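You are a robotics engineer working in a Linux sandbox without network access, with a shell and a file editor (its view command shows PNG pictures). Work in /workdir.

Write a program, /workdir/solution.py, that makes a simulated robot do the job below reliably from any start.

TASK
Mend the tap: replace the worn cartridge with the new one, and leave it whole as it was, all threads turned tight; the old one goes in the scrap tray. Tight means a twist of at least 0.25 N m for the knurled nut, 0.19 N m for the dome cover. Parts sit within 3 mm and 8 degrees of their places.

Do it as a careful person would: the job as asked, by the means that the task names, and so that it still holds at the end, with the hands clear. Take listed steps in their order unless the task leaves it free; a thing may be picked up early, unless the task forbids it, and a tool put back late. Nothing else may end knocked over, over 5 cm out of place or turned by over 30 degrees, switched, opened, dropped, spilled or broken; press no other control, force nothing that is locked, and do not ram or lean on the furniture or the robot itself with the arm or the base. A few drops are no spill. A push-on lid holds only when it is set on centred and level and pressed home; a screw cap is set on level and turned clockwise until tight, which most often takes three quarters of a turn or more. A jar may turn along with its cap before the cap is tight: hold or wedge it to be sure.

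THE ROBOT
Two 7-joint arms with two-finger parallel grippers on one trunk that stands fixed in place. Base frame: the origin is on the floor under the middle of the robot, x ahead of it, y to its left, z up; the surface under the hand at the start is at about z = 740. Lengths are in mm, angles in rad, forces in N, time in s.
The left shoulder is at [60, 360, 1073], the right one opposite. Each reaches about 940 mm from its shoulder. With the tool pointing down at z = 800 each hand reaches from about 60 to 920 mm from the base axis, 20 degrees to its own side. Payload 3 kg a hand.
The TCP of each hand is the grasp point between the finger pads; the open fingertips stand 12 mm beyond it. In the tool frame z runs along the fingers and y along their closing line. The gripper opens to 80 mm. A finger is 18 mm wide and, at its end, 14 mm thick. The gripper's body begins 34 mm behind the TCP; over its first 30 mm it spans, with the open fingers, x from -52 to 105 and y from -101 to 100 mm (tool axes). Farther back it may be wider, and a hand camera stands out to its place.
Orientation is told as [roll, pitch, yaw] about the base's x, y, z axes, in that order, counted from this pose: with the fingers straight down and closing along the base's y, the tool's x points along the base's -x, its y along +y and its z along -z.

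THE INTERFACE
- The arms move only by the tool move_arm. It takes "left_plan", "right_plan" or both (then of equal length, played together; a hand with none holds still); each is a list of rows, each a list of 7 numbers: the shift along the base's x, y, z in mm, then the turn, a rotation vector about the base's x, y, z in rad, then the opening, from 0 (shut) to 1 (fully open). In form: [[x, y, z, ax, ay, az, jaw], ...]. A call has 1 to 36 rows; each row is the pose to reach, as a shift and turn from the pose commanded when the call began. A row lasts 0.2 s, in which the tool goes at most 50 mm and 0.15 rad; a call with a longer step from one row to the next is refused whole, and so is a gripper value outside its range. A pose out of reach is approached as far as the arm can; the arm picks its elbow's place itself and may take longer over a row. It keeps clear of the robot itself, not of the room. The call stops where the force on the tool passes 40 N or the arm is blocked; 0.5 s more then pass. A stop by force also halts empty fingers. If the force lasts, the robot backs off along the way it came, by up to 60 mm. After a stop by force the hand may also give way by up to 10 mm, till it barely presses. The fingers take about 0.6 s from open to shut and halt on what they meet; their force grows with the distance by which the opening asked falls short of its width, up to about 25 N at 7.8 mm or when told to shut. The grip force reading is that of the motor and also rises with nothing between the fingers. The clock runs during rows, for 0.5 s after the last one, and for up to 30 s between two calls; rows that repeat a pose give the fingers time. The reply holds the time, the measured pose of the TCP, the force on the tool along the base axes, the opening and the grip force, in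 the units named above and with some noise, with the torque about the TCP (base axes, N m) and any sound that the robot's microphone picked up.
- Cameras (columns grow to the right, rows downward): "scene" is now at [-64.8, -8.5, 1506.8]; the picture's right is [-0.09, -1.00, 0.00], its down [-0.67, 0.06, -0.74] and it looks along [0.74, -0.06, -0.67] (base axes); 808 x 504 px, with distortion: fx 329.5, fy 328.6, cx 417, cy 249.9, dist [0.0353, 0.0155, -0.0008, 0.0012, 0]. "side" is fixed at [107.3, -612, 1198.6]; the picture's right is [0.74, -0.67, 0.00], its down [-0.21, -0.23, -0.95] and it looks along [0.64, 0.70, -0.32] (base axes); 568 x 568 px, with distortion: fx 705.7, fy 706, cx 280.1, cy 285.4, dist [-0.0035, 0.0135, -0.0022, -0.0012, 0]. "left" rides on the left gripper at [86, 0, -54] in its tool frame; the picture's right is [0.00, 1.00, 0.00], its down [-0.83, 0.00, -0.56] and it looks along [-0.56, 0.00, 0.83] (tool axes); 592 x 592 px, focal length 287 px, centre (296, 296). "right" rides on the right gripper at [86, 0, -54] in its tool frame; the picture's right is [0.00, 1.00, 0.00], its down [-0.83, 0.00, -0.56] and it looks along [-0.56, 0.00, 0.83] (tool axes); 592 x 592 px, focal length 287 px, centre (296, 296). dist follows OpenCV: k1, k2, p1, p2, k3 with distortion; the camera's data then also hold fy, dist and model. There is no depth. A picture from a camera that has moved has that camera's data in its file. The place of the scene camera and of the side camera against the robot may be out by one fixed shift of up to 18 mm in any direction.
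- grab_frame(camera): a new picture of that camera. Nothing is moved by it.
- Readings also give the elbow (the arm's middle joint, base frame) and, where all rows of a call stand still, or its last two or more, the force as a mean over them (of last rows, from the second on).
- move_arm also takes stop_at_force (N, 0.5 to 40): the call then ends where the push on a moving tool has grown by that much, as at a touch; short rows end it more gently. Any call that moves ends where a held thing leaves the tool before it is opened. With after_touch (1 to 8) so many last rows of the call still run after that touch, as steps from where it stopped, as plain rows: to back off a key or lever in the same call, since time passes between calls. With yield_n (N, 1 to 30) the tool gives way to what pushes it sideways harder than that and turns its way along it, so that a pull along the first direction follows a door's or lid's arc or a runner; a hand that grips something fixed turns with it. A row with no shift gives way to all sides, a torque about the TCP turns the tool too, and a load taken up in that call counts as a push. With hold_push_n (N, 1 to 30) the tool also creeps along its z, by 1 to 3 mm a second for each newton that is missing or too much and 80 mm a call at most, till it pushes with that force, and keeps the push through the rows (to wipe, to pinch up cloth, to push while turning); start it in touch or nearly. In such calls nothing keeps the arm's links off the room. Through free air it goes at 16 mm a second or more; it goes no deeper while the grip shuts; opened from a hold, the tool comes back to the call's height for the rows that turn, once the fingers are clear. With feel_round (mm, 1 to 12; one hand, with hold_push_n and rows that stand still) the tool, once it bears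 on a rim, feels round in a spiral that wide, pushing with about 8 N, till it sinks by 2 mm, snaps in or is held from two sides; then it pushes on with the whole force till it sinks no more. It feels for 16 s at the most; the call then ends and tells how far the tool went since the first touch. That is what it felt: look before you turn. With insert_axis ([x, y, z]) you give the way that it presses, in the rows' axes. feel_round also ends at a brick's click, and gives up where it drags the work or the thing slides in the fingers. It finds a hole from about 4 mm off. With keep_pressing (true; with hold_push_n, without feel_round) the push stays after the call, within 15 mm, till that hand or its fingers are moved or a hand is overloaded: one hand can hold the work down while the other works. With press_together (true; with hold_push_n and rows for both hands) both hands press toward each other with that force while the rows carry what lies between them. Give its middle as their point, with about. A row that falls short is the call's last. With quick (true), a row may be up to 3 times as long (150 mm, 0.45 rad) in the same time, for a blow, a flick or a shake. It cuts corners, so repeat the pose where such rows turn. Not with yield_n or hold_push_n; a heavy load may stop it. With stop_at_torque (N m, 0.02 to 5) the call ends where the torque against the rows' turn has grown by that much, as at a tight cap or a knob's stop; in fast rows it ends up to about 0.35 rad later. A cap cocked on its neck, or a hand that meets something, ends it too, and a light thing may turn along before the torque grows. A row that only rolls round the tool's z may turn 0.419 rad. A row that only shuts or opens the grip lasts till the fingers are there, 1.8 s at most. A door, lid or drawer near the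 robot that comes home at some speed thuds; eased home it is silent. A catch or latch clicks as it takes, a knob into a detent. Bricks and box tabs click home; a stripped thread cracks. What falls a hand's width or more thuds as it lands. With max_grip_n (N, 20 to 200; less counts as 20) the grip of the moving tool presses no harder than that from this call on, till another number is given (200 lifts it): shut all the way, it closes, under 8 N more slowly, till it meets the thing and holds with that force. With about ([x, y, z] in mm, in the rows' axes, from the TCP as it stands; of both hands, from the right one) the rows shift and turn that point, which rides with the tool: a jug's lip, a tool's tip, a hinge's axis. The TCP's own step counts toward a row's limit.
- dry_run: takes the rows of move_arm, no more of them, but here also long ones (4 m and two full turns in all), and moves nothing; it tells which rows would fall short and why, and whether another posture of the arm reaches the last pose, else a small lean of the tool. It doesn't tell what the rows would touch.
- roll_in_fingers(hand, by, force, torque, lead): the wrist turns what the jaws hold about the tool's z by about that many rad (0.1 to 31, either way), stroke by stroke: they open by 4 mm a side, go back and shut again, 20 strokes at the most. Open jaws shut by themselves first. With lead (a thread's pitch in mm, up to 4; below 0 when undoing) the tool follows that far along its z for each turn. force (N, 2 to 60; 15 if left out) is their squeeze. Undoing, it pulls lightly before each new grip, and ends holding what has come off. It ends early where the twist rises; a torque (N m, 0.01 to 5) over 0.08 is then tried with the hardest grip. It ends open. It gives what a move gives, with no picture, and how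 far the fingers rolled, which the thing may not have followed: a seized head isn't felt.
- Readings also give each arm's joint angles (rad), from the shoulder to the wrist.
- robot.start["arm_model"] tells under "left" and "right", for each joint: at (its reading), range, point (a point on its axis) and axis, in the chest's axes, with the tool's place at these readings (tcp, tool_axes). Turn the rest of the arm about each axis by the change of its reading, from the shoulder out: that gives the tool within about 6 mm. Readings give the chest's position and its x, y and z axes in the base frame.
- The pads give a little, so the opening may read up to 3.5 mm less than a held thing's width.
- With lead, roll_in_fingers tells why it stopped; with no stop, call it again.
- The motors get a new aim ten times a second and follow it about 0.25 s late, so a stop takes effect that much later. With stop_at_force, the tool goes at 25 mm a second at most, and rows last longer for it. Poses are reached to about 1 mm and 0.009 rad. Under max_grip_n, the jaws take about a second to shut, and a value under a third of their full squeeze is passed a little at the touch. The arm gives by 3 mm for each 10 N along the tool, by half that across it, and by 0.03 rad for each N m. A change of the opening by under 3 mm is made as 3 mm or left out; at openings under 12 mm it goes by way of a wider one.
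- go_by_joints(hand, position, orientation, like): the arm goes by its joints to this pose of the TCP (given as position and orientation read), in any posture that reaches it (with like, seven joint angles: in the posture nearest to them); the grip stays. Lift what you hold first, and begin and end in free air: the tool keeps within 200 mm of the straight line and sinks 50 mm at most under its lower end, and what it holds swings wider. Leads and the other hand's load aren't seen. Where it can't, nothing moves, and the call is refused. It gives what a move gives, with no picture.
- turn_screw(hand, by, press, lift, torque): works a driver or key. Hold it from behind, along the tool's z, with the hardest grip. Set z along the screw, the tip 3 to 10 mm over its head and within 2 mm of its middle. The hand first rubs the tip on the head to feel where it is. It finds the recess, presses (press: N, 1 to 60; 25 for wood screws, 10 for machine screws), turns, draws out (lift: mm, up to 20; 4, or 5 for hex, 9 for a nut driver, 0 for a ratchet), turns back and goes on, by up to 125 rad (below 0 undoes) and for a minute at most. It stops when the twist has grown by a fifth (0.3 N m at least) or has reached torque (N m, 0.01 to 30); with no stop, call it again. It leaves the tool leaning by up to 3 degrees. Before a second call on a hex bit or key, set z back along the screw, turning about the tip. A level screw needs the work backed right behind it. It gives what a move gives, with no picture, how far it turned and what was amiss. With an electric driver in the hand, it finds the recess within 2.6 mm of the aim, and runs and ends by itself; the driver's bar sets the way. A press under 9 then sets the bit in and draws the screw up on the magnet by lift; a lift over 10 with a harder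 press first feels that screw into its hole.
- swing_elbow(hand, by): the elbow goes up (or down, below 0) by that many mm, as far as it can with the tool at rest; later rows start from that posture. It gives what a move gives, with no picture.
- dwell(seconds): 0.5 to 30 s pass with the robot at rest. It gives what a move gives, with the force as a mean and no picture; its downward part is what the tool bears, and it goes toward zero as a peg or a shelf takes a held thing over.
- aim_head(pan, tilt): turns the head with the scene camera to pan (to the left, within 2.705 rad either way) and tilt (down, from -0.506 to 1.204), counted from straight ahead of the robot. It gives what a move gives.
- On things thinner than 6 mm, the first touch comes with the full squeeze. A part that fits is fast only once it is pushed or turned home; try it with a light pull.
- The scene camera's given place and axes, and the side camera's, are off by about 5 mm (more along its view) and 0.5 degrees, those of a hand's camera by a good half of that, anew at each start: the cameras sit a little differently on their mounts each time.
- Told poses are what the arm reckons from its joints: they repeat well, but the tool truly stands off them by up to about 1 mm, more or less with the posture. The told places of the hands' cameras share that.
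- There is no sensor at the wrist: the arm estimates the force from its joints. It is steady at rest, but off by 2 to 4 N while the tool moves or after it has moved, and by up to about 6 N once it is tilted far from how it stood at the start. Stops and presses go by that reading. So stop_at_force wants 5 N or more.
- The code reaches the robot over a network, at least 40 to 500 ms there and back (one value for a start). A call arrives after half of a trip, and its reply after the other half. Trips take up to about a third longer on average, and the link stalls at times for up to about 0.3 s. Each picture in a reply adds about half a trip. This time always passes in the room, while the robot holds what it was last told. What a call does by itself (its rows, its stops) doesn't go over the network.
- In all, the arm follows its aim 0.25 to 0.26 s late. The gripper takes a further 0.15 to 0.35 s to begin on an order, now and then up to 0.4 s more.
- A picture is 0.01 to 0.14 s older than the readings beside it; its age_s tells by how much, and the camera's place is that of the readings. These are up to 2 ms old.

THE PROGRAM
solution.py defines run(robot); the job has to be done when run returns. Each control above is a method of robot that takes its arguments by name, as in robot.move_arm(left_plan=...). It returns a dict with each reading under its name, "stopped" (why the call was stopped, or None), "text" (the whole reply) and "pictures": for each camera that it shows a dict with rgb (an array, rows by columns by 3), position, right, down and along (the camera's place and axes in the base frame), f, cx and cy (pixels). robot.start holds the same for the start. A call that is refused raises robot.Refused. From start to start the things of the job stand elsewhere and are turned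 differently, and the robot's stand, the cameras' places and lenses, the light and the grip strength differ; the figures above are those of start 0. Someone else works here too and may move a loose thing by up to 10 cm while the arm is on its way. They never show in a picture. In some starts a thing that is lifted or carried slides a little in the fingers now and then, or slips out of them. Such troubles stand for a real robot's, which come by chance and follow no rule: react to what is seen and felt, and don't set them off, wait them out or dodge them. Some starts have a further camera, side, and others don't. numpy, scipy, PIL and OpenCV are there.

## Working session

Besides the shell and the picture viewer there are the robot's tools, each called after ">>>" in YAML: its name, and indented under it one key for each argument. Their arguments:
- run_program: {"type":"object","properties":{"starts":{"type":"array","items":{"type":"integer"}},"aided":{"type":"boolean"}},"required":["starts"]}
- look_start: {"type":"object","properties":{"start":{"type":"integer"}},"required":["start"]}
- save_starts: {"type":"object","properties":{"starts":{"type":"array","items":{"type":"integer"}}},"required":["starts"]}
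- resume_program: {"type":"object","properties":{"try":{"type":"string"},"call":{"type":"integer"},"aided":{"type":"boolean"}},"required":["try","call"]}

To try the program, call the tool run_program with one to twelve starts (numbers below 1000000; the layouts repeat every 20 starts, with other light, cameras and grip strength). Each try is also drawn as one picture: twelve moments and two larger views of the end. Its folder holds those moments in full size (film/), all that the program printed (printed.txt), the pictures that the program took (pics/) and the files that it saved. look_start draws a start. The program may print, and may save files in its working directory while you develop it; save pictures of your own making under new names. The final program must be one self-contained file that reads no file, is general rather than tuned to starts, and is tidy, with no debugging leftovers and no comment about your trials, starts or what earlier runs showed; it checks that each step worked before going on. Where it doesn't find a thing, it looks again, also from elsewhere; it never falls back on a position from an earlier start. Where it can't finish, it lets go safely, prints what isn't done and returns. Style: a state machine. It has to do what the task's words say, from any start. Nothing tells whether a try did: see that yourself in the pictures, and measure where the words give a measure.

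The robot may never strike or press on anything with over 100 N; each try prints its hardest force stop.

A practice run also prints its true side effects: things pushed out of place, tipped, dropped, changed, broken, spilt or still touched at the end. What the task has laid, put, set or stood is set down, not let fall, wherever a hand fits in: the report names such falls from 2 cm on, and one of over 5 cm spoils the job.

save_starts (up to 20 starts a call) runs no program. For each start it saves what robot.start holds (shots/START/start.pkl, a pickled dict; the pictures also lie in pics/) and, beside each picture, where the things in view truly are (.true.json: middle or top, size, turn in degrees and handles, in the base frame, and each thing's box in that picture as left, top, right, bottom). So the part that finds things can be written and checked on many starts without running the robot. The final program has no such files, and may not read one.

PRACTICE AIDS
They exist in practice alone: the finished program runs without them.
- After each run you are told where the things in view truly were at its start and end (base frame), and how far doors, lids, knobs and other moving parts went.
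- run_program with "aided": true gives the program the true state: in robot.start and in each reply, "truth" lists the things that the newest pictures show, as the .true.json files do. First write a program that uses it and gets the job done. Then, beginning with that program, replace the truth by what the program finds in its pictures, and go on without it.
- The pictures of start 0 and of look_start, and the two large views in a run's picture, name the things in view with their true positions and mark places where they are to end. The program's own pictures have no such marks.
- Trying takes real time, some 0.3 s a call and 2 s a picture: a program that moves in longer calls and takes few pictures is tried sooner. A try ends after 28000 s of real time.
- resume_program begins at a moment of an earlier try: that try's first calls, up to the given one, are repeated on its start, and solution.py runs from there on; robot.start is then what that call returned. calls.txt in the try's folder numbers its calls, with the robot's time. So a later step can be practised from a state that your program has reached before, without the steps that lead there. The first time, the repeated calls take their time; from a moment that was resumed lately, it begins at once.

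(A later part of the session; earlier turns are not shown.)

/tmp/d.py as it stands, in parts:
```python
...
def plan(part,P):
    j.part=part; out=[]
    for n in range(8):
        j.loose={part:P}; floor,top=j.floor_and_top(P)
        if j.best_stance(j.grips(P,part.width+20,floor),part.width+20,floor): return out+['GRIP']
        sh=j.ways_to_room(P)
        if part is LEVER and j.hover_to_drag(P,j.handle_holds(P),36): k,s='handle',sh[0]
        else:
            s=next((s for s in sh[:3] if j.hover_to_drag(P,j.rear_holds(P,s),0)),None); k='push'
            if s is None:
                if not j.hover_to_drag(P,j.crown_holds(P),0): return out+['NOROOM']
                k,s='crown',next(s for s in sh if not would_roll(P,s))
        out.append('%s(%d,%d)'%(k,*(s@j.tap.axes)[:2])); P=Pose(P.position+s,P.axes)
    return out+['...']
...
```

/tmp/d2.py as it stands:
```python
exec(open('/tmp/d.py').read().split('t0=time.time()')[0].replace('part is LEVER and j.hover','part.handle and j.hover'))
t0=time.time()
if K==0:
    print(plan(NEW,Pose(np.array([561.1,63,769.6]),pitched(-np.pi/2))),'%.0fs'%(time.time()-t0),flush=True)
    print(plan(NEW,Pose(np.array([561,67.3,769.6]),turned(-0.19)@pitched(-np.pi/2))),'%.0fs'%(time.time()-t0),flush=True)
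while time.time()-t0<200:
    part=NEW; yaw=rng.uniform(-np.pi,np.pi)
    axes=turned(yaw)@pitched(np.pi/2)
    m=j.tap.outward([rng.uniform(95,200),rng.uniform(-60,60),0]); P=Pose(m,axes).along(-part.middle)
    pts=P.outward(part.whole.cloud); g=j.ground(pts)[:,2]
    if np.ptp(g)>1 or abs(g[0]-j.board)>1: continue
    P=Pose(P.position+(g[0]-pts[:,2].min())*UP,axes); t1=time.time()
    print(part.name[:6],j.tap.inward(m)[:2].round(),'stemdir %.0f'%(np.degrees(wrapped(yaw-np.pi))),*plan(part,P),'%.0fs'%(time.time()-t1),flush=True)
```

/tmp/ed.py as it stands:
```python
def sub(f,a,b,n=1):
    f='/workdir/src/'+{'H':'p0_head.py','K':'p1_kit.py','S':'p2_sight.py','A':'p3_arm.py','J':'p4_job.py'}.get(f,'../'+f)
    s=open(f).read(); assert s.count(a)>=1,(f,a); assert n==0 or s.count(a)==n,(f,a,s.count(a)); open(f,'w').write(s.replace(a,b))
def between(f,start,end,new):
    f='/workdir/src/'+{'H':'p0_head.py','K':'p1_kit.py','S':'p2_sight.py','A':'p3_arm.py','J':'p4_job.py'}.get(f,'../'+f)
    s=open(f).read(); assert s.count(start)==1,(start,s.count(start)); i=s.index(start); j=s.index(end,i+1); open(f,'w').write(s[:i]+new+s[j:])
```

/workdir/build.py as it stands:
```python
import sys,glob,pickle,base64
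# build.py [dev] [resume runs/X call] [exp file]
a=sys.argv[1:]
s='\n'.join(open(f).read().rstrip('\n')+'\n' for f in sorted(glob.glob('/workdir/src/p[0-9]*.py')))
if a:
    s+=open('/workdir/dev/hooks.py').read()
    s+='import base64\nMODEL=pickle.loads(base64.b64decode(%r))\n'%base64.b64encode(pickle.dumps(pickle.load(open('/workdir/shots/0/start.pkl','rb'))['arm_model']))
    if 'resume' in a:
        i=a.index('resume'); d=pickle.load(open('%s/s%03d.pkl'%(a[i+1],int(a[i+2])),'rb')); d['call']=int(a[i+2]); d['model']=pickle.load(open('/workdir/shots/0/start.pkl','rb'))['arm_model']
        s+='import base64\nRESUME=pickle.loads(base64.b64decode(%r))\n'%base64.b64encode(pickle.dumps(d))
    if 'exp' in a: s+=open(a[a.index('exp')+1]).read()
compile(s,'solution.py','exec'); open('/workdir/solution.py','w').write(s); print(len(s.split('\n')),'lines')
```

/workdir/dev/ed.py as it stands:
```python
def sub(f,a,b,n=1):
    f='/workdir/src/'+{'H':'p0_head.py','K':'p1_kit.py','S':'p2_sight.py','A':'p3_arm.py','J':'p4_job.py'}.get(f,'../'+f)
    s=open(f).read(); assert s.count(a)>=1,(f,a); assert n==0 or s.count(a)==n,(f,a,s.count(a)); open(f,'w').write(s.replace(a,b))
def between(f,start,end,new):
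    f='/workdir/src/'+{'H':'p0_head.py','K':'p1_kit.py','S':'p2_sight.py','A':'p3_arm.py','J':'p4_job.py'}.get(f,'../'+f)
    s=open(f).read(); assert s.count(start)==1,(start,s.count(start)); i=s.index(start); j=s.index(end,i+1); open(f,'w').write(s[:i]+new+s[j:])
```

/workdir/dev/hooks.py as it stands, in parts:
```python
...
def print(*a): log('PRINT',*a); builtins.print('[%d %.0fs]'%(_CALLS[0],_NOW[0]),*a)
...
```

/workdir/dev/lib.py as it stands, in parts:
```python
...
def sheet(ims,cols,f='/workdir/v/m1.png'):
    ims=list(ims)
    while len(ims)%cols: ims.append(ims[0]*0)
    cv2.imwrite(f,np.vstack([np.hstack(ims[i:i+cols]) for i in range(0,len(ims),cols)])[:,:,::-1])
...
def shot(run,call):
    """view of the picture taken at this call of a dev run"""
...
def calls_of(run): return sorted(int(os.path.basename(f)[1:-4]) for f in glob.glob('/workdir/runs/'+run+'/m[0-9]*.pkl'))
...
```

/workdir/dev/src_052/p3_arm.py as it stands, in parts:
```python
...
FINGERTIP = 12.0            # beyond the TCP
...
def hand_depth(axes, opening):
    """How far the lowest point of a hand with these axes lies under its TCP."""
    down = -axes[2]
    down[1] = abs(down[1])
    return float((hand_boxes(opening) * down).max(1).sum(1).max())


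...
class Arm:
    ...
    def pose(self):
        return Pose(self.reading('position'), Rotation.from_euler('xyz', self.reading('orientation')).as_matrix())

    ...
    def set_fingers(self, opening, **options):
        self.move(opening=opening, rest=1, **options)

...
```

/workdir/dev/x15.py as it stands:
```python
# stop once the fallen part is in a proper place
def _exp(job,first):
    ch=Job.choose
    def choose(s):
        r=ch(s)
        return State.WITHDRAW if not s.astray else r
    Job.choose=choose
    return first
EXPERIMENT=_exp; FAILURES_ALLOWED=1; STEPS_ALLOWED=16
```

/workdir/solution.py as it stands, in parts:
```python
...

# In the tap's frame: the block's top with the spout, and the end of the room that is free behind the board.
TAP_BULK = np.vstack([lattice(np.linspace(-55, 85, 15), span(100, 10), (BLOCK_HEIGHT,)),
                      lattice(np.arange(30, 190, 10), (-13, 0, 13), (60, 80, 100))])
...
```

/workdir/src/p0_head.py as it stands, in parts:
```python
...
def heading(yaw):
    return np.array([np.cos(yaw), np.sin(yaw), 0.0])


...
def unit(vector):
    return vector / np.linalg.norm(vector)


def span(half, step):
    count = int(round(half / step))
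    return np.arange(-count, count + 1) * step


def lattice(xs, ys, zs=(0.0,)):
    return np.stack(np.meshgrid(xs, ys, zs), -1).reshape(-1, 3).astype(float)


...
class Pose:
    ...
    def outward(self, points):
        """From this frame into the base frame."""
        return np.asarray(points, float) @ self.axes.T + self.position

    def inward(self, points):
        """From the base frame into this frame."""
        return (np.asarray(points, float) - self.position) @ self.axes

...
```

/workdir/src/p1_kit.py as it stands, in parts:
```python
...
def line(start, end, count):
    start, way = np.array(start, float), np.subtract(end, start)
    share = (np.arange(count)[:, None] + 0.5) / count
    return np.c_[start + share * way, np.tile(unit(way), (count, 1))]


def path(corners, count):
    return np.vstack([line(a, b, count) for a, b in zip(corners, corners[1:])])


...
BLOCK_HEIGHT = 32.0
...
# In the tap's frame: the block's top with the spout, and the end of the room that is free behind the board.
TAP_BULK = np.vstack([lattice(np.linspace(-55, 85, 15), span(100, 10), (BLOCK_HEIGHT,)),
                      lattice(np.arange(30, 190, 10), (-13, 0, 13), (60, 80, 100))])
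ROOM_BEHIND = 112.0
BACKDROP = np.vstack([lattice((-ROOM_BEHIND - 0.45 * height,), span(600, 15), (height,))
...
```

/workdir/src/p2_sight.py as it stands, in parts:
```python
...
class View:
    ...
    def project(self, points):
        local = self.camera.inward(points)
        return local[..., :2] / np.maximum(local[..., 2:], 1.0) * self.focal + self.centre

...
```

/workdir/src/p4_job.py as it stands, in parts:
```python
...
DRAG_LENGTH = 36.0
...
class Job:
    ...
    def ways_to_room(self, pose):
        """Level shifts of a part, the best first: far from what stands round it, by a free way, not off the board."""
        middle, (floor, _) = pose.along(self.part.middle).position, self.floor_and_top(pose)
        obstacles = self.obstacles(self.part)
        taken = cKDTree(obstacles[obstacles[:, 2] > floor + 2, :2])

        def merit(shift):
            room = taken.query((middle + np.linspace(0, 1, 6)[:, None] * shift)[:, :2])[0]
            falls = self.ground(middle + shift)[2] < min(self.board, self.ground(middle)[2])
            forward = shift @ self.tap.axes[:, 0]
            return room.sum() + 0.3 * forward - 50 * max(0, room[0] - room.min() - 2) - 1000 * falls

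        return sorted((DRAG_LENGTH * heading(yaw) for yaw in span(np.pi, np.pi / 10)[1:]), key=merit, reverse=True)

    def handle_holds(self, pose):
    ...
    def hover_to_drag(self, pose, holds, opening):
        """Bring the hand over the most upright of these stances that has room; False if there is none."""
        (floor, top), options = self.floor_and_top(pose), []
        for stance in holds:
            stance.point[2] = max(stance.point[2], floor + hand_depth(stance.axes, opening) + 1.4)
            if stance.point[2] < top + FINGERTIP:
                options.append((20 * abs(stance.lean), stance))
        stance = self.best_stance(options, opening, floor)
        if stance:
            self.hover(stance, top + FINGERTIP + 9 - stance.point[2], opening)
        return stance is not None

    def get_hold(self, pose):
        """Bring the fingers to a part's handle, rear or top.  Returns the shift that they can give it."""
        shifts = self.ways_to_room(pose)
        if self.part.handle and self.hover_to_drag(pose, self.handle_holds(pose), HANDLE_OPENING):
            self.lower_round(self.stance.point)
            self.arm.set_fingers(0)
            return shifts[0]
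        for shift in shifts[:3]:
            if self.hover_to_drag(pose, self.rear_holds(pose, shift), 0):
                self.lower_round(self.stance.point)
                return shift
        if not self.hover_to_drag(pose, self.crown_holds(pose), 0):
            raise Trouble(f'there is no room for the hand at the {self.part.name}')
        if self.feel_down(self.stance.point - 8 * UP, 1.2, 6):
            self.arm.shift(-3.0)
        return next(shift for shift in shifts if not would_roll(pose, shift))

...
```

```bash
cd /workdir && python - <<'E'
exec(open('/tmp/ed.py').read())
sub('J',"""        return sorted((DRAG_LENGTH * heading(yaw) for yaw in span(np.pi, np.pi / 10)[1:]), key=merit, reverse=True)
""","""        turns = span(0.6 * np.pi, np.pi / 10)      # not toward the back
        return sorted((DRAG_LENGTH * heading(self.tap.yaw + turn) for turn in turns), key=merit, reverse=True)
""")
sub('J',"""            self.arm.set_fingers(0)
            return shifts[0]
""","""            self.arm.set_fingers(0)
            return shifts[0] + self.ways_to_room(Pose(pose.position + shifts[0], pose.axes))[0]
""")
sub('J',"options.append((20 * abs(stance.lean), stance))","options.append((50 * abs(stance.lean), stance))")
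E
grep -n "def span" -A5 src/p0_head.py; python build.py; sed -i "s/if part is LEVER and j.hover_to_drag(P,j.handle_holds(P),36): k,s='handle',sh\[0\]/if part.handle and j.hover_to_drag(P,j.handle_holds(P),36): k,s='handle',sh[0]+j.ways_to_room(Pose(P.position+sh[0],P.axes))[0]/; s/<240/<150/" /tmp/d.py
export OMP_NUM_THREADS=1; python /tmp/d.py 0 > /tmp/d_0.txt 2>&1 & python /tmp/d.py 1 > /tmp/d_1.txt 2>&1; wait; cat /tmp/d_0.txt /tmp/d_1.txt | grep -v "[0-9] GRIP"
```

```text
68:def span(half, step):
69-    count = int(round(half / step))
70-    return np.arange(-count, count + 1) * step
71-
72-
73-def lattice(xs, ys, zs=(0.0,)):
2213 lines
['handle(11,70)', 'GRIP'] 0s
lever [123. -88.] yaw 129 tilt 89 handle(65,-21) GRIP 0s
new ca [142. -73.] yaw -18 tilt 90 crown(29,-21) crown(29,-21) GRIP 17s
new ca [139. -23.] yaw 11 tilt 90 NOROOM 8s
new ca [ 94. 124.] yaw 115 tilt 90 push(34,11) GRIP 7s
new ca [193.  74.] yaw -4 tilt 90 push(0,36) GRIP 7s
new ca [179.  67.] yaw 165 tilt 90 handle(21,65) GRIP 0s
dome c [-60. 130.] yaw 8 tilt 180 crown(-11,34) GRIP 6s
new ca [145.  -3.] yaw -109 tilt 90 handle(0,-72) crown(0,-36) GRIP 8s
new ca [-33. 125.] yaw 176 tilt 90 crown(34,11) push(36,0) push(34,11) GRIP 14s
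new ca [147.  28.] yaw -7 tilt 90 crown(34,11) crown(34,11) GRIP 17s
new ca [171.  22.] yaw 117 tilt 90 handle(0,72) GRIP 0s
new ca [140.  15.] yaw 138 tilt 90 push(0,36) crown(-11,34) crown(34,-11) crown(-11,34) GRIP 29s
new ca [150.  49.] yaw -12 tilt 90 crown(34,11) crown(34,11) GRIP 16s
new ca [112. 112.] yaw 93 tilt 90 push(36,0) GRIP 7s
new ca [113. -82.] yaw 70 tilt 90 handle(65,-21) GRIP 0s
new ca [156.  48.] yaw 76 tilt 90 crown(0,36) GRIP 9s
new ca [-44. 121.] yaw 162 tilt 90 crown(36,0) crown(36,0) crown(36,0) crown(36,0) GRIP 33s
new ca [158.  25.] yaw 51 tilt 90 push(-11,34) crown(11,34) GRIP 17s
new ca [  -7. -133.] yaw -10 tilt 90 crown(29,-21) GRIP 7s
lever [153. -59.] yaw 79 tilt 89 handle(40,-55) handle(32,-63) GRIP 1s
new ca [167.  43.] yaw 118 tilt 90 push(-11,34) crown(0,36) GRIP 17s
new ca [162.  36.] yaw -25 tilt 90 crown(36,0) crown(29,-21) GRIP 19s
new ca [139. -55.] yaw 2 tilt 90 crown(34,-11) crown(34,-11) GRIP 18s
new ca [112. -91.] yaw 61 tilt 90 handle(70,-11) GRIP 0s
new ca [137. -60.] yaw -103 tilt 90 crown(11,-34) GRIP 9s
lever [122.  99.] yaw 177 tilt 0 handle(65,21) GRIP 1s
new ca [163. -82.] yaw 22 tilt 90 push(29,-21) GRIP 8s
lever [121.  82.] yaw 95 tilt 89 push(34,-11) push(11,34) push(29,21) GRIP 11s
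```

```bash
cd /workdir && python build.py dev resume runs/056_start19 372 exp dev/x15.py
```

```text
2335 lines
```

>>> resume_program:
  try: "056_start19"
  call: 372
  aided: true

```text
start 19: the program ran to its end; ended at 1000 s after 158 calls; force stops 1, the hardest at 40 N; side effects: none; picture: runs/063_start19/film.png
truly, at the start (base frame, mm): new cartridge middle [552.0, -157.0, 788.0], turned 135.0 degrees; dome cover middle [690.0, 95.0, 869.0], turned -90.0 degrees; mixer lever middle [651.0, 95.0, 902.0], turned -90.0 degrees; scrap top [687.0, -138.0, 756.0], turned -161.0 degrees; scrap tray middle [687.0, -138.0, 766.0], turned -161.0 degrees; old mixer tap middle [626.0, 95.0, 810.0], turned -90.0 degrees; tap kit board middle [620.0, 95.0, 746.0], turned -90.0 degrees
truly, at the end (base frame, mm): new cartridge middle [569.0, 376.0, 788.0], turned -122.0 degrees; knurled nut middle [672.0, 275.0, 759.0], turned -91.0 degrees; dome cover middle [571.0, 276.0, 764.0], turned -22.0 degrees; mixer lever middle [574.0, -325.0, 769.0], turned 11.0 degrees; worn cartridge middle [685.0, -140.0, 792.0], turned -90.0 degrees; scrap top [687.0, -138.0, 756.0], turned -161.0 degrees; folded work shorts middle [652.0, -536.0, 764.0], turned -89.0 degrees; folded work shorts middle [634.0, -551.0, 748.0], turned -91.0 degrees
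[409 736s] DRAG: the left hand did not get where it should
[530 1000s] Not done: the new cartridge is not fast in its place; the knurled nut is not fast in its place; the dome cover is not fast in its place; the lever is not fast in its place.
```

```bash
cd /workdir && grep -v "picture\|STANCE None" runs/063_start19/log.txt | cut -c1-260 | awk '/STATE DRAG/{d=1} /STATE CHECK/{d=0} d||!/ move /' | head -90
```

```text
 372    0.0 STATE PICK_UP new cartridge left
 375  657.8 SPOT [568.2 375.2 752.2]
 375  657.8 STATE DRAG new cartridge left
 376  657.8 STANCE (array([486.1,  65.5, 780.7]), np.float64(-0.03), np.float64(-0.68), 0.0)
 377  661.7    move l 12 [ -87.6 -328.9  -20. ] -1.33  -> [485.5, 65.5, 951.5] [-0.002, -0.004, -0.029] F [-0.2, 1.3, 0.7] Mz 0.1 op 36.7 0.1 
 378  663.5    move l 6 [0. 0. 0.] 0.00  -> [486.2, 65.5, 952.5] [-0.003, -0.684, -0.033] F [-1.0, 1.1, 0.0] Mz 0.01 op 36.7 0.0 
 379  667.9    move l 6 [   0.     0.  -144.9] 0.00  -> [486.6, 65.7, 807.2] [-0.004, -0.68, -0.026] F [1.4, 2.2, -0.4] Mz 0.03 op 36.7 0.0 
 380  669.9    move l 7 [  0.    0.  -26.6] 0.00 {'stop_at_force': 10} -> [486.4, 65.2, 780.8] [-0.004, -0.681, -0.028] F [-0.6, 0.6, -0.8] Mz 0.24 op 36.7 0.1 
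 381  671.6    move l 2 [0. 0. 0.] 0.00  -> [486.2, 66.0, 781.0] [-0.004, -0.681, -0.028] F [-0.7, 0.5, -0.6] Mz 0.21 op 0.0 25.2 
 382  675.8    move l 18 [-11.1 -70.2   0. ] 0.00 {'stop_at_force': 22} -> [474.8, -4.4, 781.1] [-0.004, -0.681, -0.028] F [-0.4, 2.5, -1.8] Mz -0.11 op 0.0 25.3 
 383  677.9    move l 7 [  0.    0.  171.5] 0.00  -> [475.1, -4.3, 952.5] [-0.003, -0.679, -0.028] F [-0.2, 0.8, -1.8] Mz 0.13 op 0.0 25.7 
 383  677.9 STATE CHECK_PLACE new cartridge left
 385  684.3 TWISTED left [ 0.7 -1.  -0.9  2.5 -0.7  1.4  0.3]
 386  687.0    go_b l 0   {'hand': 'left', 'position': [400.3, 486.1, 1092.1], 'orientation': [-0.003, -0.004, -0.002], 'like': [0.119, -0.26, 0.086, 2.194, 0.023, 1.208, 0.194]} -> [400.7, 486.5, 1092.3] [0.002, -0.005, -0.005] F [-1.3, -0.7, -0.1] Mz 0.13 op
 386  687.0 UNTWIST left [-0.  -0.6 -0.3  2.6 -0.2  1.2 -0.2]
 392  694.9 ASKEW 0.21 0.00 new cartridge tilt 5 mid [518.6   2.4 792. ] | truth [533.0, 63.0, 770.0] 90
 395  702.6 LEADS [(62, 543, 59)] | truth [533.0, 63.0, 770.0]
 401  717.6 ASKEW 0.64 0.75 new cartridge tilt 92 mid [531.7  60.8 768.3] | truth [533.0, 63.0, 770.0] 90
 401  717.6 LOCATE new cartridge [567.7  61.  769.7] yaw -103.2 tilt 92.2 ERR [36.2 -2.  24.7] -103.2 truetilt 90
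 401  717.6 STATE PICK_UP new cartridge left
 404  725.8 SPOT [568.2 375.2 752.2]
 404  725.8 STATE DRAG new cartridge left
 405  725.8 STANCE (array([492.7,  60.6, 780.7]), np.float64(0.0), np.float64(-0.68), 0.0)
 406  729.2    move l 10 [ -85.6 -331.8  -20. ] -1.04  -> [491.8, 59.4, 951.5] [0.002, 0.0, 0.004] F [-0.8, 2.4, -2.4] Mz 0.08 op 36.0 0.1 
 407  730.0    move l 1 [0.9 1.2 0.7] 0.00  -> [493.6, 61.2, 952.9] [-0.01, 0.0, 0.005] F [-1.5, 1.4, -3.2] Mz 0.02 op 36.0 0.1 
 408  731.9    move l 6 [0. 0. 0.] -0.00  -> [493.7, 61.4, 952.5] [-0.011, -0.677, 0.011] F [0.1, 0.6, -1.7] Mz 0.14 op 36.0 0.0 
 409  736.4    move l 6 [   0.     0.  -142.5] 0.00  -> [493.9, 60.7, 830.6] [-0.009, -0.675, 0.011] F [-0.3, 1.7, 0.0] Mz 0.04 op 36.0 0.0 ['stopped in row 6 (left hand): the force on the tool passed its limit at 40 N (the readings are from after the ']
 409  736.4 PRINT DRAG: the left hand did not get where it should
 409  736.4 STATE RECOVER new cartridge left
 410  738.2    move l 5 [  0.    0.  121.6] 0.00  -> [492.9, 60.4, 952.0] [0.0, -0.684, 0.009] F [0.9, 0.6, -1.9] Mz 0.05 op 36.0 0.1 
 410  738.2 STATE CHOOSE new cartridge left
 410  738.2 STATE CHECK_PLACE new cartridge left
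 412  743.4 TWISTED left [ 0.8 -1.  -0.9  2.5 -0.7  1.5  0.3]
 413  745.5    go_b l 0   {'hand': 'left', 'position': [399.1, 485.7, 1092.3], 'orientation': [-0.002, -0.002, 0.005], 'like': [0.119, -0.26, 0.086, 2.194, 0.023, 1.208, 0.194]} -> [399.1, 486.2, 1092.2] [-0.004, -0.004, 0.003] F [-3.7, -0.4, -1.6] Mz 0.05 op 
 413  745.5 UNTWIST left [-0.  -0.6 -0.3  2.6 -0.2  1.2 -0.2]
 419  753.5 ASKEW 0.66 0.74 new cartridge tilt 92 mid [532.5  60.7 767.6] | truth [534.0, 63.0, 770.0] 90
 419  753.5 LOCATE new cartridge [568.4  61.  768.8] yaw -104.3 tilt 91.9 ERR [35.9 -2.  23.8] -104.3 truetilt 90
 419  753.5 STATE PICK_UP new cartridge left
 423  765.3 SPOT [568.2 375.2 752.2]
 423  765.3 STATE DRAG new cartridge left
 424  765.3 STANCE (array([493.5,  60.4, 780.7]), np.float64(0.01), np.float64(-0.68), 0.0)
 425  768.8    move l 10 [ -85.1 -331.9  -20. ] -1.02  -> [493.0, 61.4, 952.1] [0.005, 0.0, 0.005] F [-1.6, 0.0, -0.1] Mz -0.06 op 36.0 0.1 
 426  770.6    move l 6 [0. 0. 0.] 0.00  -> [492.7, 61.2, 952.1] [-0.002, -0.681, 0.014] F [-0.4, -0.1, -0.1] Mz 0.05 op 36.0 0.1 
 427  775.0    move l 6 [   0.     0.  -143.2] 0.00  -> [493.1, 62.2, 808.5] [0.002, -0.679, 0.009] F [-0.7, 0.6, -0.2] Mz 0.06 op 36.0 0.1 
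 428  775.8    move l 1 [ 0.4 -1.8  0.5] -0.00  -> [493.8, 60.0, 809.7] [0.002, -0.679, 0.007] F [-1.2, 1.3, -0.9] Mz 0.04 op 36.0 0.1 
 429  778.1    move l 8 [  0.    0.  -28.3] 0.00 {'stop_at_force': 10} -> [493.9, 59.2, 781.1] [0.0, -0.679, 0.007] F [-0.4, 0.8, 0.7] Mz 0.1 op 36.0 0.1 
 430  779.5    move l 2 [0. 0. 0.] 0.00  -> [493.9, 59.2, 781.2] [0.0, -0.679, 0.007] F [-0.6, 0.9, 0.8] Mz 0.1 op 0.0 25.4 
 431  783.7    move l 18 [-21.2 -65.1   0. ] 0.00 {'stop_at_force': 22} -> [472.3, -5.7, 781.4] [0.002, -0.679, 0.007] F [0.2, 2.6, -0.6] Mz -0.14 op 0.0 25.0 
 432  785.8    move l 7 [  0.    0.  171.5] 0.00  -> [472.2, -5.3, 952.7] [0.002, -0.677, 0.005] F [0.0, 0.7, -1.9] Mz 0.13 op 0.0 25.3 
 432  785.8 STATE CHECK_PLACE new cartridge left
 434  791.2 TWISTED left [ 0.7 -1.  -0.9  2.5 -0.7  1.4  0.3]
 435  793.3    go_b l 0   {'hand': 'left', 'position': [399.5, 485.7, 1092.8], 'orientation': [-0.005, -0.005, 0.002], 'like': [0.119, -0.26, 0.086, 2.194, 0.023, 1.208, 0.194]} -> [399.9, 485.7, 1092.5] [-0.003, -0.004, -0.002] F [-1.0, -0.2, -0.9] Mz 0.02 op
 435  793.3 UNTWIST left [-0.  -0.6 -0.3  2.6 -0.2  1.2 -0.2]
 441  802.0 ASKEW 0.18 0.00 new cartridge tilt 9 mid [514.7   7.8 790.2] | truth [539.0, 62.0, 770.0] 90
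 444  810.8 LEADS [(60, 547, 62)] | truth [539.0, 62.0, 770.0]
 450  828.0 ASKEW 0.67 0.73 new cartridge tilt 92 mid [537.4  59.5 768.3] | truth [539.0, 62.0, 770.0] 90
 450  828.0 LOCATE new cartridge [573.1  64.1 769.4] yaw -86.9 tilt 91.8 ERR [35.6  2.2 24.4] -93.9 truetilt 90
 450  828.0 STATE PICK_UP new cartridge left
 453  837.7 SPOT [568.2 375.2 752.2]
 453  837.7 STATE DRAG new cartridge left
 454  837.7 STANCE (array([545.8,  60. , 797.7]), np.float64(-1.6), np.float64(0.68), 0.0)
 455  851.0    move l 22 [ -32.8 -332.3  -20. ] -2.63  -> [545.3, 59.9, 952.8] [-0.002, 0.0, -1.601] F [-1.6, 2.1, 0.1] Mz -0.1 op 0.0 24.9 
 456  852.9    move l 6 [0. 0. 0.] 0.00  -> [546.1, 60.2, 953.2] [0.002, 0.675, -1.588] F [1.0, 1.5, 0.8] Mz -0.07 op 0.0 24.7 
 457  854.7    move l 6 [   0.     0.  -143.4] 0.00  -> [545.5, 59.8, 809.3] [0.0, 0.679, -1.593] F [0.3, 1.4, 1.3] Mz -0.05 op 0.0 25.3 
 458  857.3    move l 16 [  0.    0.  -19.1] 0.00 {'stop_at_force': 6} -> [545.5, 59.2, 801.3] [0.0, 0.677, -1.595] F [0.2, 0.2, 2.6] Mz -0.04 op 0.0 24.9 ['stopped in row 10 (left hand): the force on the tool changed by as much as was asked; the commanded pos
 459  858.3    move l 2 [ 0.   0.  -2.5] 0.00  -> [545.6, 59.5, 801.3] [0.002, 0.677, -1.595] F [-0.7, 1.0, 5.9] Mz -0.05 op 0.0 25.5 
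 460  859.1    move l 1 [0.  0.  2.5] 0.00  -> [545.5, 59.9, 801.2] [0.0, 0.677, -1.595] F [0.5, 0.3, 2.3] Mz -0.03 op 0.0 24.7 
 461  860.0    move l 1 [ 0.  0. -3.] 0.00  -> [545.7, 58.8, 801.3] [0.002, 0.677, -1.594] F [-1.4, 0.5, 11.7] Mz -0.03 op 0.0 24.9 
 462  862.4    move l 9 [-29.1 -21.2   0. ] 0.00 {'stop_at_force': 22} -> [516.2, 39.3, 798.4] [0.0, 0.677, -1.595] F [0.7, 0.6, 1.2] Mz -0.03 op 0.0 24.9 
 463  864.5    move l 7 [  0.    0.  153.9] 0.00  -> [516.5, 39.2, 952.5] [0.0, 0.675, -1.595] F [-0.7, -0.5, -0.5] Mz -0.19 op 0.0 24.8 
 463  864.5 STATE CHECK_PLACE new cartridge left
 470  873.0 ASKEW 0.41 0.79 new cartridge tilt 110 mid [525.9  55.4 775.1] | truth [525.0, 68.0, 771.0] 90
 473  877.9 LEADS [(59, 535, 66)] | truth [525.0, 68.0, 771.0]
 479  895.4 ASKEW 0.67 0.71 new cartridge tilt 91 mid [524.1  66.4 768.8] | truth [525.0, 68.0, 771.0] 90
 479  895.4 LOCATE new cartridge [560.   68.8 769.5] yaw -88.2 tilt 91.1 ERR [36.5  0.9 23.5] -92.2 truetilt 90
 479  895.4 STATE PICK_UP new cartridge left
 482  902.7 SPOT [568.2 375.2 752.2]
 482  902.7 STATE DRAG new cartridge left
 483  902.7 STANCE (array([485.2,  63.8, 770.2]), np.float64(-3.08), np.float64(0.85), 0.0)
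 484  909.0    move l 25 [ -59.9 -223.4  -13.5] -2.95  -> [514.1, 172.1, 958.7] [-0.004, 0.004, -1.661] F [-1.4, 1.4, -1.6] Mz 0.05 op 36.0 0.1 
 485  912.0    move l 12 [ -28.7 -107.2   -6.5] -1.42  -> [484.8, 64.8, 952.6] [0.0, 0.002, -3.075] F [-1.3, 2.3, -1.1] Mz -0.01 op 36.0 0.0 
 486  914.3    move l 8 [0. 0. 0.] 0.00  -> [484.8, 63.9, 952.0] [-0.002, 0.853, -3.079] F [2.5, -0.1, -2.3] Mz 0.15 op 36.0 0.2 
 487  916.1    move l 6 [   0.    -0.  -143.3] 0.00  -> [485.4, 64.9, 808.6] [-0.003, 0.851, -3.077] F [-0.1, 1.3, 0.6] Mz 0.04 op 36.0 0.0 
 488  918.8    move l 10 [  0.    0.  -38.7] 0.00 {'stop_at_force': 10} -> [485.3, 64.6, 770.0] [-0.003, 0.851, -3.079] F [-1.0, 0.9, 0.3] Mz 0.11 op 36.0 0.1 
 489  920.2    move l 2 [0. 0. 0.] 0.00  -> [485.2, 64.7, 770.0] [-0.003, 0.851, -3.079] F [-1.2, 0.9, 0.4] Mz 0.13 op 8.3 32.0 
 490  924.4    move l 18 [-11.1 -70.2   0. ] 0.00 {'stop_at_force': 22} -> [474.1, -6.1, 769.7] [-0.003, 0.85, -3.08] F [0.0, 1.7, -1.6] Mz -0.03 op 8.3 32.2 
 491  925.9    move l 2 [0. 0. 0.] 0.00  -> [474.2, -6.0, 769.8] [-0.003, 0.85, -3.079] F [0.1, 1.6, -1.9] Mz -0.03 op 36.4 0.1 
 492  928.1    move l 8 [  0.   0. 182.] 0.00  -> [473.6, -5.9, 952.6] [-0.003, 0.848, -3.079] F [0.6, 1.1, -3.4] Mz -0.03 op 36.4 0.1 
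 492  928.1 STATE CHECK_PLACE new cartridge left
 499  939.4 ASKEW 0.81 0.56 new cartridge tilt 89 mid [513.4  -6.1 769.4] | truth [515.0, -5.0, 771.0] 90
```

```bash
cd /workdir && python build.py >/dev/null && sed -n 1,40p dev/lib.py; ls shots | head -30; ls shots/0/pics
```

```text
import glob,pickle,time,json,sys
for _f in sorted(glob.glob('/workdir/src/p[0-9]*.py')): exec(compile(open(_f).read(),_f,'exec'),globals())
np.set_printoptions(precision=2,suppress=True,linewidth=170)
PARTS={'lever':LEVER,'dome':DOME,'nut':NUT,'worn':WORN,'new':NEW}
TN={'lever':'mixer lever','dome':'dome cover','nut':'knurled nut','worn':'worn cartridge','new':'new cartridge','tray':'scrap tray','tap':'old mixer tap'}
def tpose(truth,k):
    t={t['name']:t for t in truth}[TN[k]]; c=np.array(t['centre'],float); a=np.radians(t['yaw']-90)
    c=c-heading(a)*{'lever':39.3,'new':1.5,'worn':1.5,'tap':64}.get(k,0); c[2]=t['foot_top_z'][0]; return Pose(c,turned(a))
def load(f,mount=np.zeros(6),tint=np.zeros(2)):
    d=pickle.load(open(f[:-4]+'.pkl','rb')); v=View(dict(d['pic'],rgb=cv2.imread(f[:-4]+'.png')[:,:,::-1].copy()),True,mount,tint); v.d=d; v.name=f; v.truth=d['truth']
    v.hand=Pose(np.array(d['pos']),Rotation.from_euler('xyz',d['ori']).as_matrix()); return v
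def draw(v,shape,pose,h=150,sc=1.5,txt=''):
    im=cv2.resize(v.rgb,None,fx=sc,fy=sc,interpolation=cv2.INTER_CUBIC)
    E=shape.seen_from(pose.inward(v.camera.position)).edges; U=v.project(pose.outward(E[:,:3]))
    for u in U:
        if np.abs(u).max()<2000: cv2.circle(im,tuple(((u+.5)*sc-.5).round().astype(int)),1,(0,255,0),-1)
    c=np.clip((np.median(U,0)*sc).astype(int),0,int(500*sc)); im=cv2.copyMakeBorder(im,h,h,h,h,0)[c[1]:c[1]+2*h,c[0]:c[0]+2*h].copy()
    cv2.putText(im,txt,(3,12),0,0.4,(255,255,0),1); return im
def sheet(ims,cols,f='/workdir/v/m1.png'):
    ims=list(ims)
    while len(ims)%cols: ims.append(ims[0]*0)
    cv2.imwrite(f,np.vstack([np.hstack(ims[i:i+cols]) for i in range(0,len(ims),cols)])[:,:,::-1])
def diff(p,t): return np.r_[p.position-t.position,np.degrees(wrapped(p.yaw-t.yaw))]
import os
BYNAME={p.name:p for p in (LEVER,DOME,NUT,WORN,NEW)}
def shot(run,call):
    """view of the picture taken at this call of a dev run"""
    run=run if '/' in run else '/workdir/runs/'+run
    m=pickle.load(open('%s/m%03d.pkl'%(run,call),'rb'))
    calls=sorted(int(os.path.basename(f)[1:-4]) for f in glob.glob(run+'/m[0-9]*.pkl'))
    files=sorted(f for f in glob.glob(run+'/pics/*.png') if not os.path.basename(f).startswith('000_'))
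    files.sort(key=lambda f:int(os.path.basename(f).split('_')[0])); f=[files[calls.index(call)+len(files)-len(calls)]]
    pic=json.load(open(f[0][:-4]+'.json')); pic['rgb']=cv2.imread(f[0])[:,:,::-1].copy()
    v=View(pic,m['cam']!='scene',m['mount'] if m['mount'] is not None else np.zeros(6),m['tint'] if m['tint'] is not None else np.zeros(2))
    v.m=m; v.truth=m['truth']; v.file=f[0]; v.stack=[BYNAME[n] for n in m['stack']]; v.tap=m['tap'] and Pose(*m['tap']); v.hand=m['hand'] and Pose(*m['hand']); v.held=m['held'] and Pose(*m['held']); v.part=BYNAME.get(m['part'])
    return v
def calls_of(run): return sorted(int(os.path.basename(f)[1:-4]) for f in glob.glob('/workdir/runs/'+run+'/m[0-9]*.pkl'))
class Rec:
    """pictures of a clean (no hooks) run, with the camera calibrated again"""
    def __init__(s,run):
0
1
10
11
12
13
14
15
16
17
18
19
2
3
4
5
6
7
8
9
000_left.json
000_left.png
000_left.true.json
000_right.json
000_right.png
000_right.true.json
000_scene.json
000_scene.png
000_scene.true.json
000_side.json
000_side.png
000_side.true.json
```

```bash
cd /workdir && cat > /tmp/sp.py <<'E'
exec(open('/workdir/dev/lib.py').read())
run='063_start19'
ims=[]
for c in calls_of(run):
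    v=shot(run,c)
    if v.tap is None: continue
    p=v.tap.inward(v.camera.position)
    if abs(p[1])>100 and len(ims)<4 and abs(p[0]-130)<120 and abs(p[1])<260:
        sc=2.5; im=cv2.resize(v.rgb,None,fx=sc,fy=sc,interpolation=cv2.INTER_CUBIC)
        for z in range(40,131,10):
            for x in range(30,201,10):
                u=v.project(v.tap.outward(np.array([[x,0,z]],float)))[0]
                cv2.circle(im,tuple(((u+.5)*sc-.5).round().astype(int)),2 if z%20 else 3,(255,0,0) if z==100 or x==180 else (0,255,0),-1)
        cc=np.clip((v.project(v.tap.outward(np.array([[110,0,80.]])))[0]*sc).astype(int),0,1479); h=330
        ims.append(cv2.copyMakeBorder(im,h,h,h,h,0)[cc[1]:cc[1]+2*h,cc[0]:cc[0]+2*h].copy()); print(c,p)
sheet(ims,2)
E
python /tmp/sp.py
```

```text
375 [ 137.79 -215.48  275.73]
392 [199.02 160.96 255.65]
395 [181.51 179.66 296.05]
404 [ 153.38 -220.24  275.64]
```

View /workdir/v/m1.png

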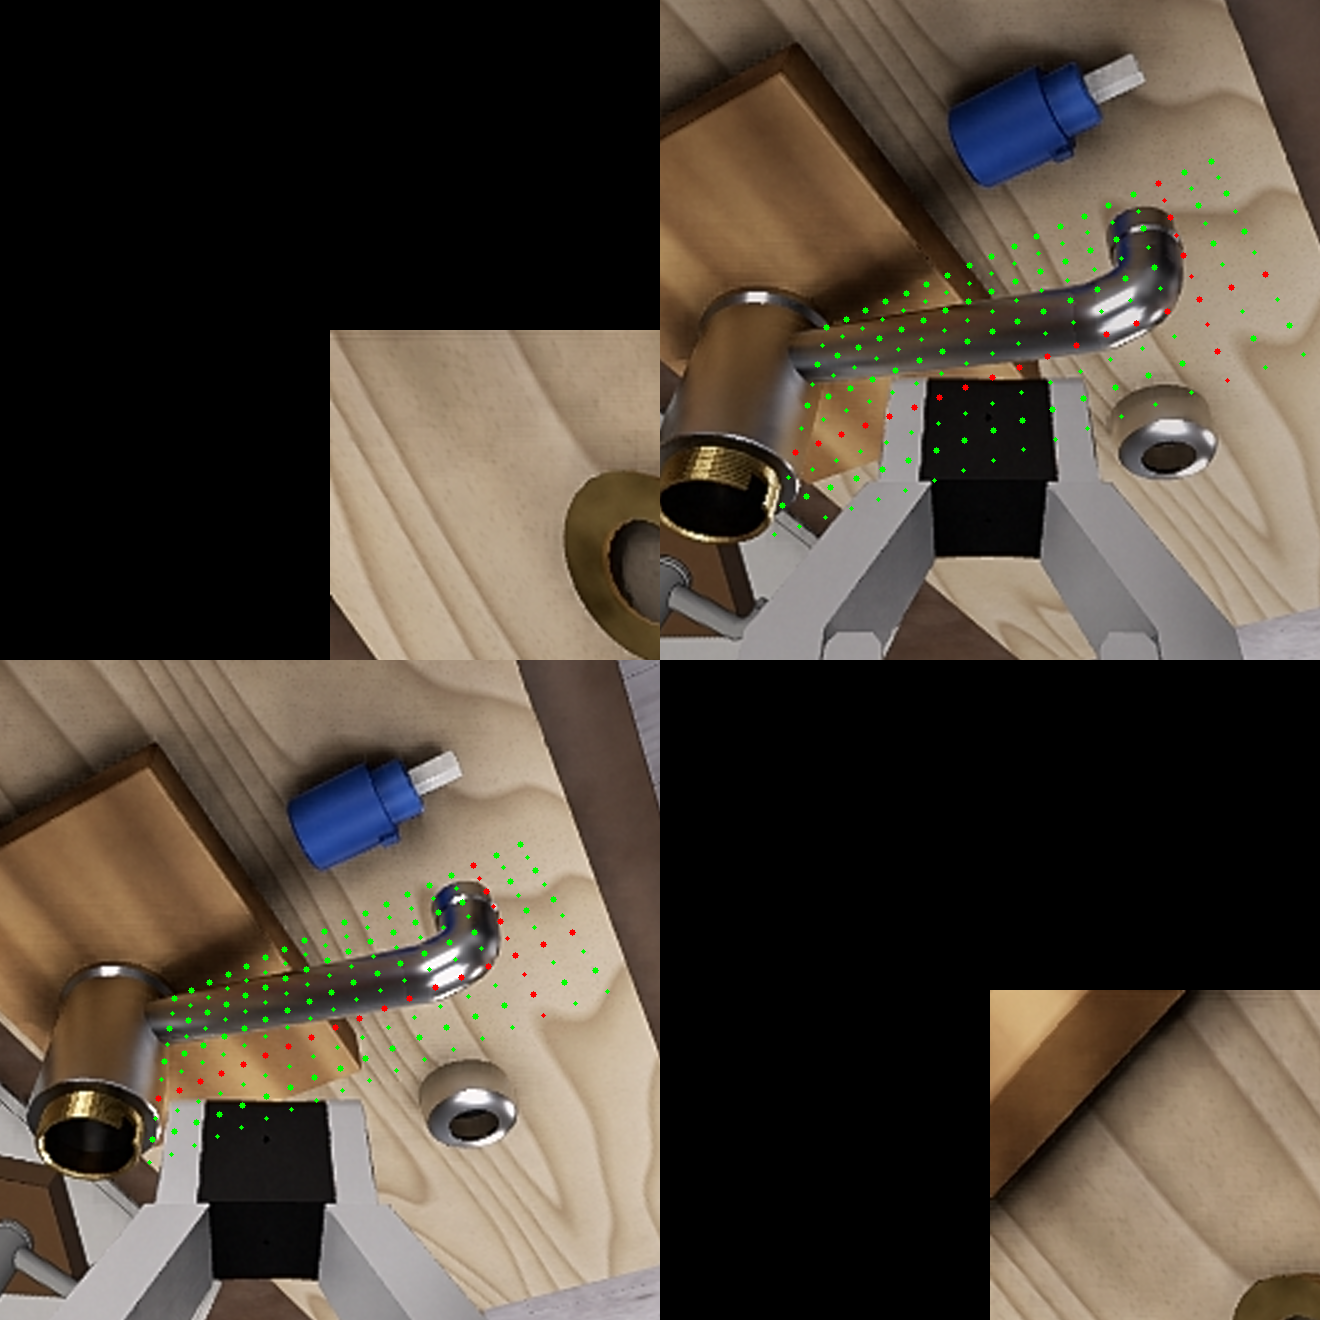

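```bash
cd /workdir && python - <<'E'
exec(open('/tmp/ed.py').read())
sub('K',"""TAP_BULK = np.vstack([lattice(np.linspace(-55, 85, 15), span(100, 10), (BLOCK_HEIGHT,)),
                      lattice(np.arange(30, 190, 10), (-13, 0, 13), (60, 80, 100))])
""","""SPOUT = np.vstack([line((27, 0, 55), (145, 0, 89), 14), path([(145, 0, 89), (167, 0, 83), (171, 0, 62)], 3)])
TAP_BULK = np.vstack([lattice(np.linspace(-55, 85, 15), span(100, 10), (BLOCK_HEIGHT,))]
                     + [SPOUT[:, :3] + 13 * unit(side) for side in lattice(*3 * [(-1, 0, 1)]) if side.any()])
""")
sub('J',"""            stance.point[2] = max(stance.point[2], floor + hand_depth(stance.axes, opening) + 1.4)
            if stance.point[2] < top + FINGERTIP:
                options.append((50 * abs(stance.lean), stance))
""","""            too_low = max(0.0, floor + hand_depth(stance.axes, opening) + 1.4 - stance.point[2])
            stance.point[2] += too_low
            if too_low < 10:
                options.append((50 * abs(stance.lean) + 5 * too_low, stance))
""")
E
sed -n 40,80p src/p0_head.py; python build.py; export OMP_NUM_THREADS=1; sed -i 's/<200/<120/; s/<150/<120/' /tmp/d2.py /tmp/d.py; python /tmp/d2.py 0 > /tmp/d_0.txt 2>&1 & python /tmp/d.py 2 > /tmp/d_1.txt 2>&1; wait; cat /tmp/d_0.txt /tmp/d_1.txt | grep -v "[0-9] GRIP"
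```

```text
    return Rotation.from_rotvec([0.0, 0.0, yaw]).as_matrix()


def pitched(angle):
    return Rotation.from_rotvec([0.0, angle, 0.0]).as_matrix()


def heading(yaw):
    return np.array([np.cos(yaw), np.sin(yaw), 0.0])


def wrapped(angle):
    return (angle + np.pi) % (2 * np.pi) - np.pi


def at_height(point, z):
    return np.array([point[0], point[1], z], float)


def apart(a, b):
    """Horizontal distance between two points."""
    return float(np.hypot(a[0] - b[0], a[1] - b[1]))


def unit(vector):
    return vector / np.linalg.norm(vector)


def span(half, step):
    count = int(round(half / step))
    return np.arange(-count, count + 1) * step


def lattice(xs, ys, zs=(0.0,)):
    return np.stack(np.meshgrid(xs, ys, zs), -1).reshape(-1, 3).astype(float)


def would_roll(pose, shift):
    """Whether a round part at this pose rolls when its top is drawn this way."""
    axis = pose.axes[:, 2]
    return abs(axis[2]) < 0.4 and abs(axis @ unit(shift)) < 0.85
2215 lines
['handle(11,70)', 'GRIP'] 1s
['handle(11,70)', 'handle(50,50)', 'GRIP'] 1s
new ca [123. -55.] stemdir -131 crown(34,11) crown(-11,-34) GRIP 19s
new ca [172.   5.] stemdir -142 push(11,34) GRIP 3s
new ca [135.  60.] stemdir -138 crown(21,29) GRIP 10s
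new ca [167.  18.] stemdir -7 handle(0,72) GRIP 0s
new ca [188.  52.] stemdir 175 crown(34,11) GRIP 9s
new ca [155. -21.] stemdir 129 push(-11,-34) crown(11,-34) GRIP 18s
new ca [130. -13.] stemdir -146 push(11,-34) crown(34,11) crown(34,11) push(11,-34) GRIP 26s
new ca [119.  15.] stemdir -40 push(11,34) crown(34,-11) push(-11,34) crown(34,-11) push(0,36) GRIP 40s
new ca [178.  -8.] yaw -65 tilt 90 push(21,-29) GRIP 10s
new ca [169.  31.] yaw -22 tilt 90 crown(36,0) push(11,34) GRIP 19s
new ca [192.  25.] yaw -41 tilt 90 crown(34,-11) GRIP 12s
new ca [141. -25.] yaw 17 tilt 90 NOROOM 9s
lever [189.  57.] yaw 25 tilt 89 push(0,36) GRIP 6s
new ca [124. -63.] yaw 62 tilt 90 crown(0,-36) handle(65,-21) GRIP 11s
new ca [181. -40.] yaw 57 tilt 90 crown(-11,-34) GRIP 11s
lever [183.  32.] yaw -101 tilt 89 handle(42,58) GRIP 0s
dome c [177.  -5.] yaw 37 tilt 180 NOROOM 7s
new ca [134.  44.] yaw 126 tilt 90 crown(-11,34) crown(29,-21) crown(-11,34) GRIP 30s
```

```bash
cd /workdir && python - <<'E'
exec(open('/tmp/ed.py').read())
sub('K',"""# In the tap's frame: the block's top with the spout, and the end of the room that is free behind the board.
""","""# In the tap's frame: the spout's middle line, the block's top with the spout, and the end of the free room behind.
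""")
E
python build.py && awk 'length>120' solution.py; python -m pyflakes solution.py 2>&1 | head; python - <<'E'
import ast,re
s=open('/workdir/solution.py').read(); t=ast.parse(s)
names=set()
for n in ast.walk(t):
    if isinstance(n,(ast.FunctionDef,ast.ClassDef)): names.add(n.name)
for n in t.body:
    if isinstance(n,ast.Assign):
        for x in n.targets:
            if isinstance(x,ast.Name): names.add(x.id)
    if isinstance(n,(ast.Import,ast.ImportFrom)):
        for a in n.names: names.add(a.asname or a.name)
print([k for k in names if len(re.findall(r'\b'+k+r'\b',s))<2])
E
cp solution.py dev/solution_064.py; mkdir -p dev/src_064; cp src/*.py dev/src_064/; sed -n 1,36p solution.py
```

```text
2215 lines
python3.13: No module named pyflakes
['__add__', 'give_up', 'take_off', 'fasten', 'choose', 'hand_over', 'withdraw', 'drag', 'put_down', 'find_kit', 'pick_up', 'recover', 'check_place']
"""Replace the worn cartridge of a mixer tap and put the tap together again.

The program is a state machine (class Job).  Things are found by laying edge
and colour models of the kit's parts over the pictures.  Lengths are in mm,
angles in rad, forces in N.  A part's own frame has its origin in the middle of
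its foot and its x axis along its lug, handle or spout.
"""
import re
from collections import Counter
from contextlib import contextmanager, suppress
from dataclasses import dataclass, field, replace
from enum import Enum, auto
from functools import partial

import cv2
import numpy as np
from scipy.spatial import cKDTree
from scipy.spatial.transform import Rotation

UP = np.array([0.0, 0.0, 1.0])
TABLE_HEIGHT = 740.0
BOARD_THICKNESS = 12.0


class Trouble(Exception):
    """A step did not work; the state machine decides how to go on."""


class OutOfSight(Trouble):
    """No camera can be brought over a place."""


class Slip(Trouble):
    """What the fingers held has left them."""
```

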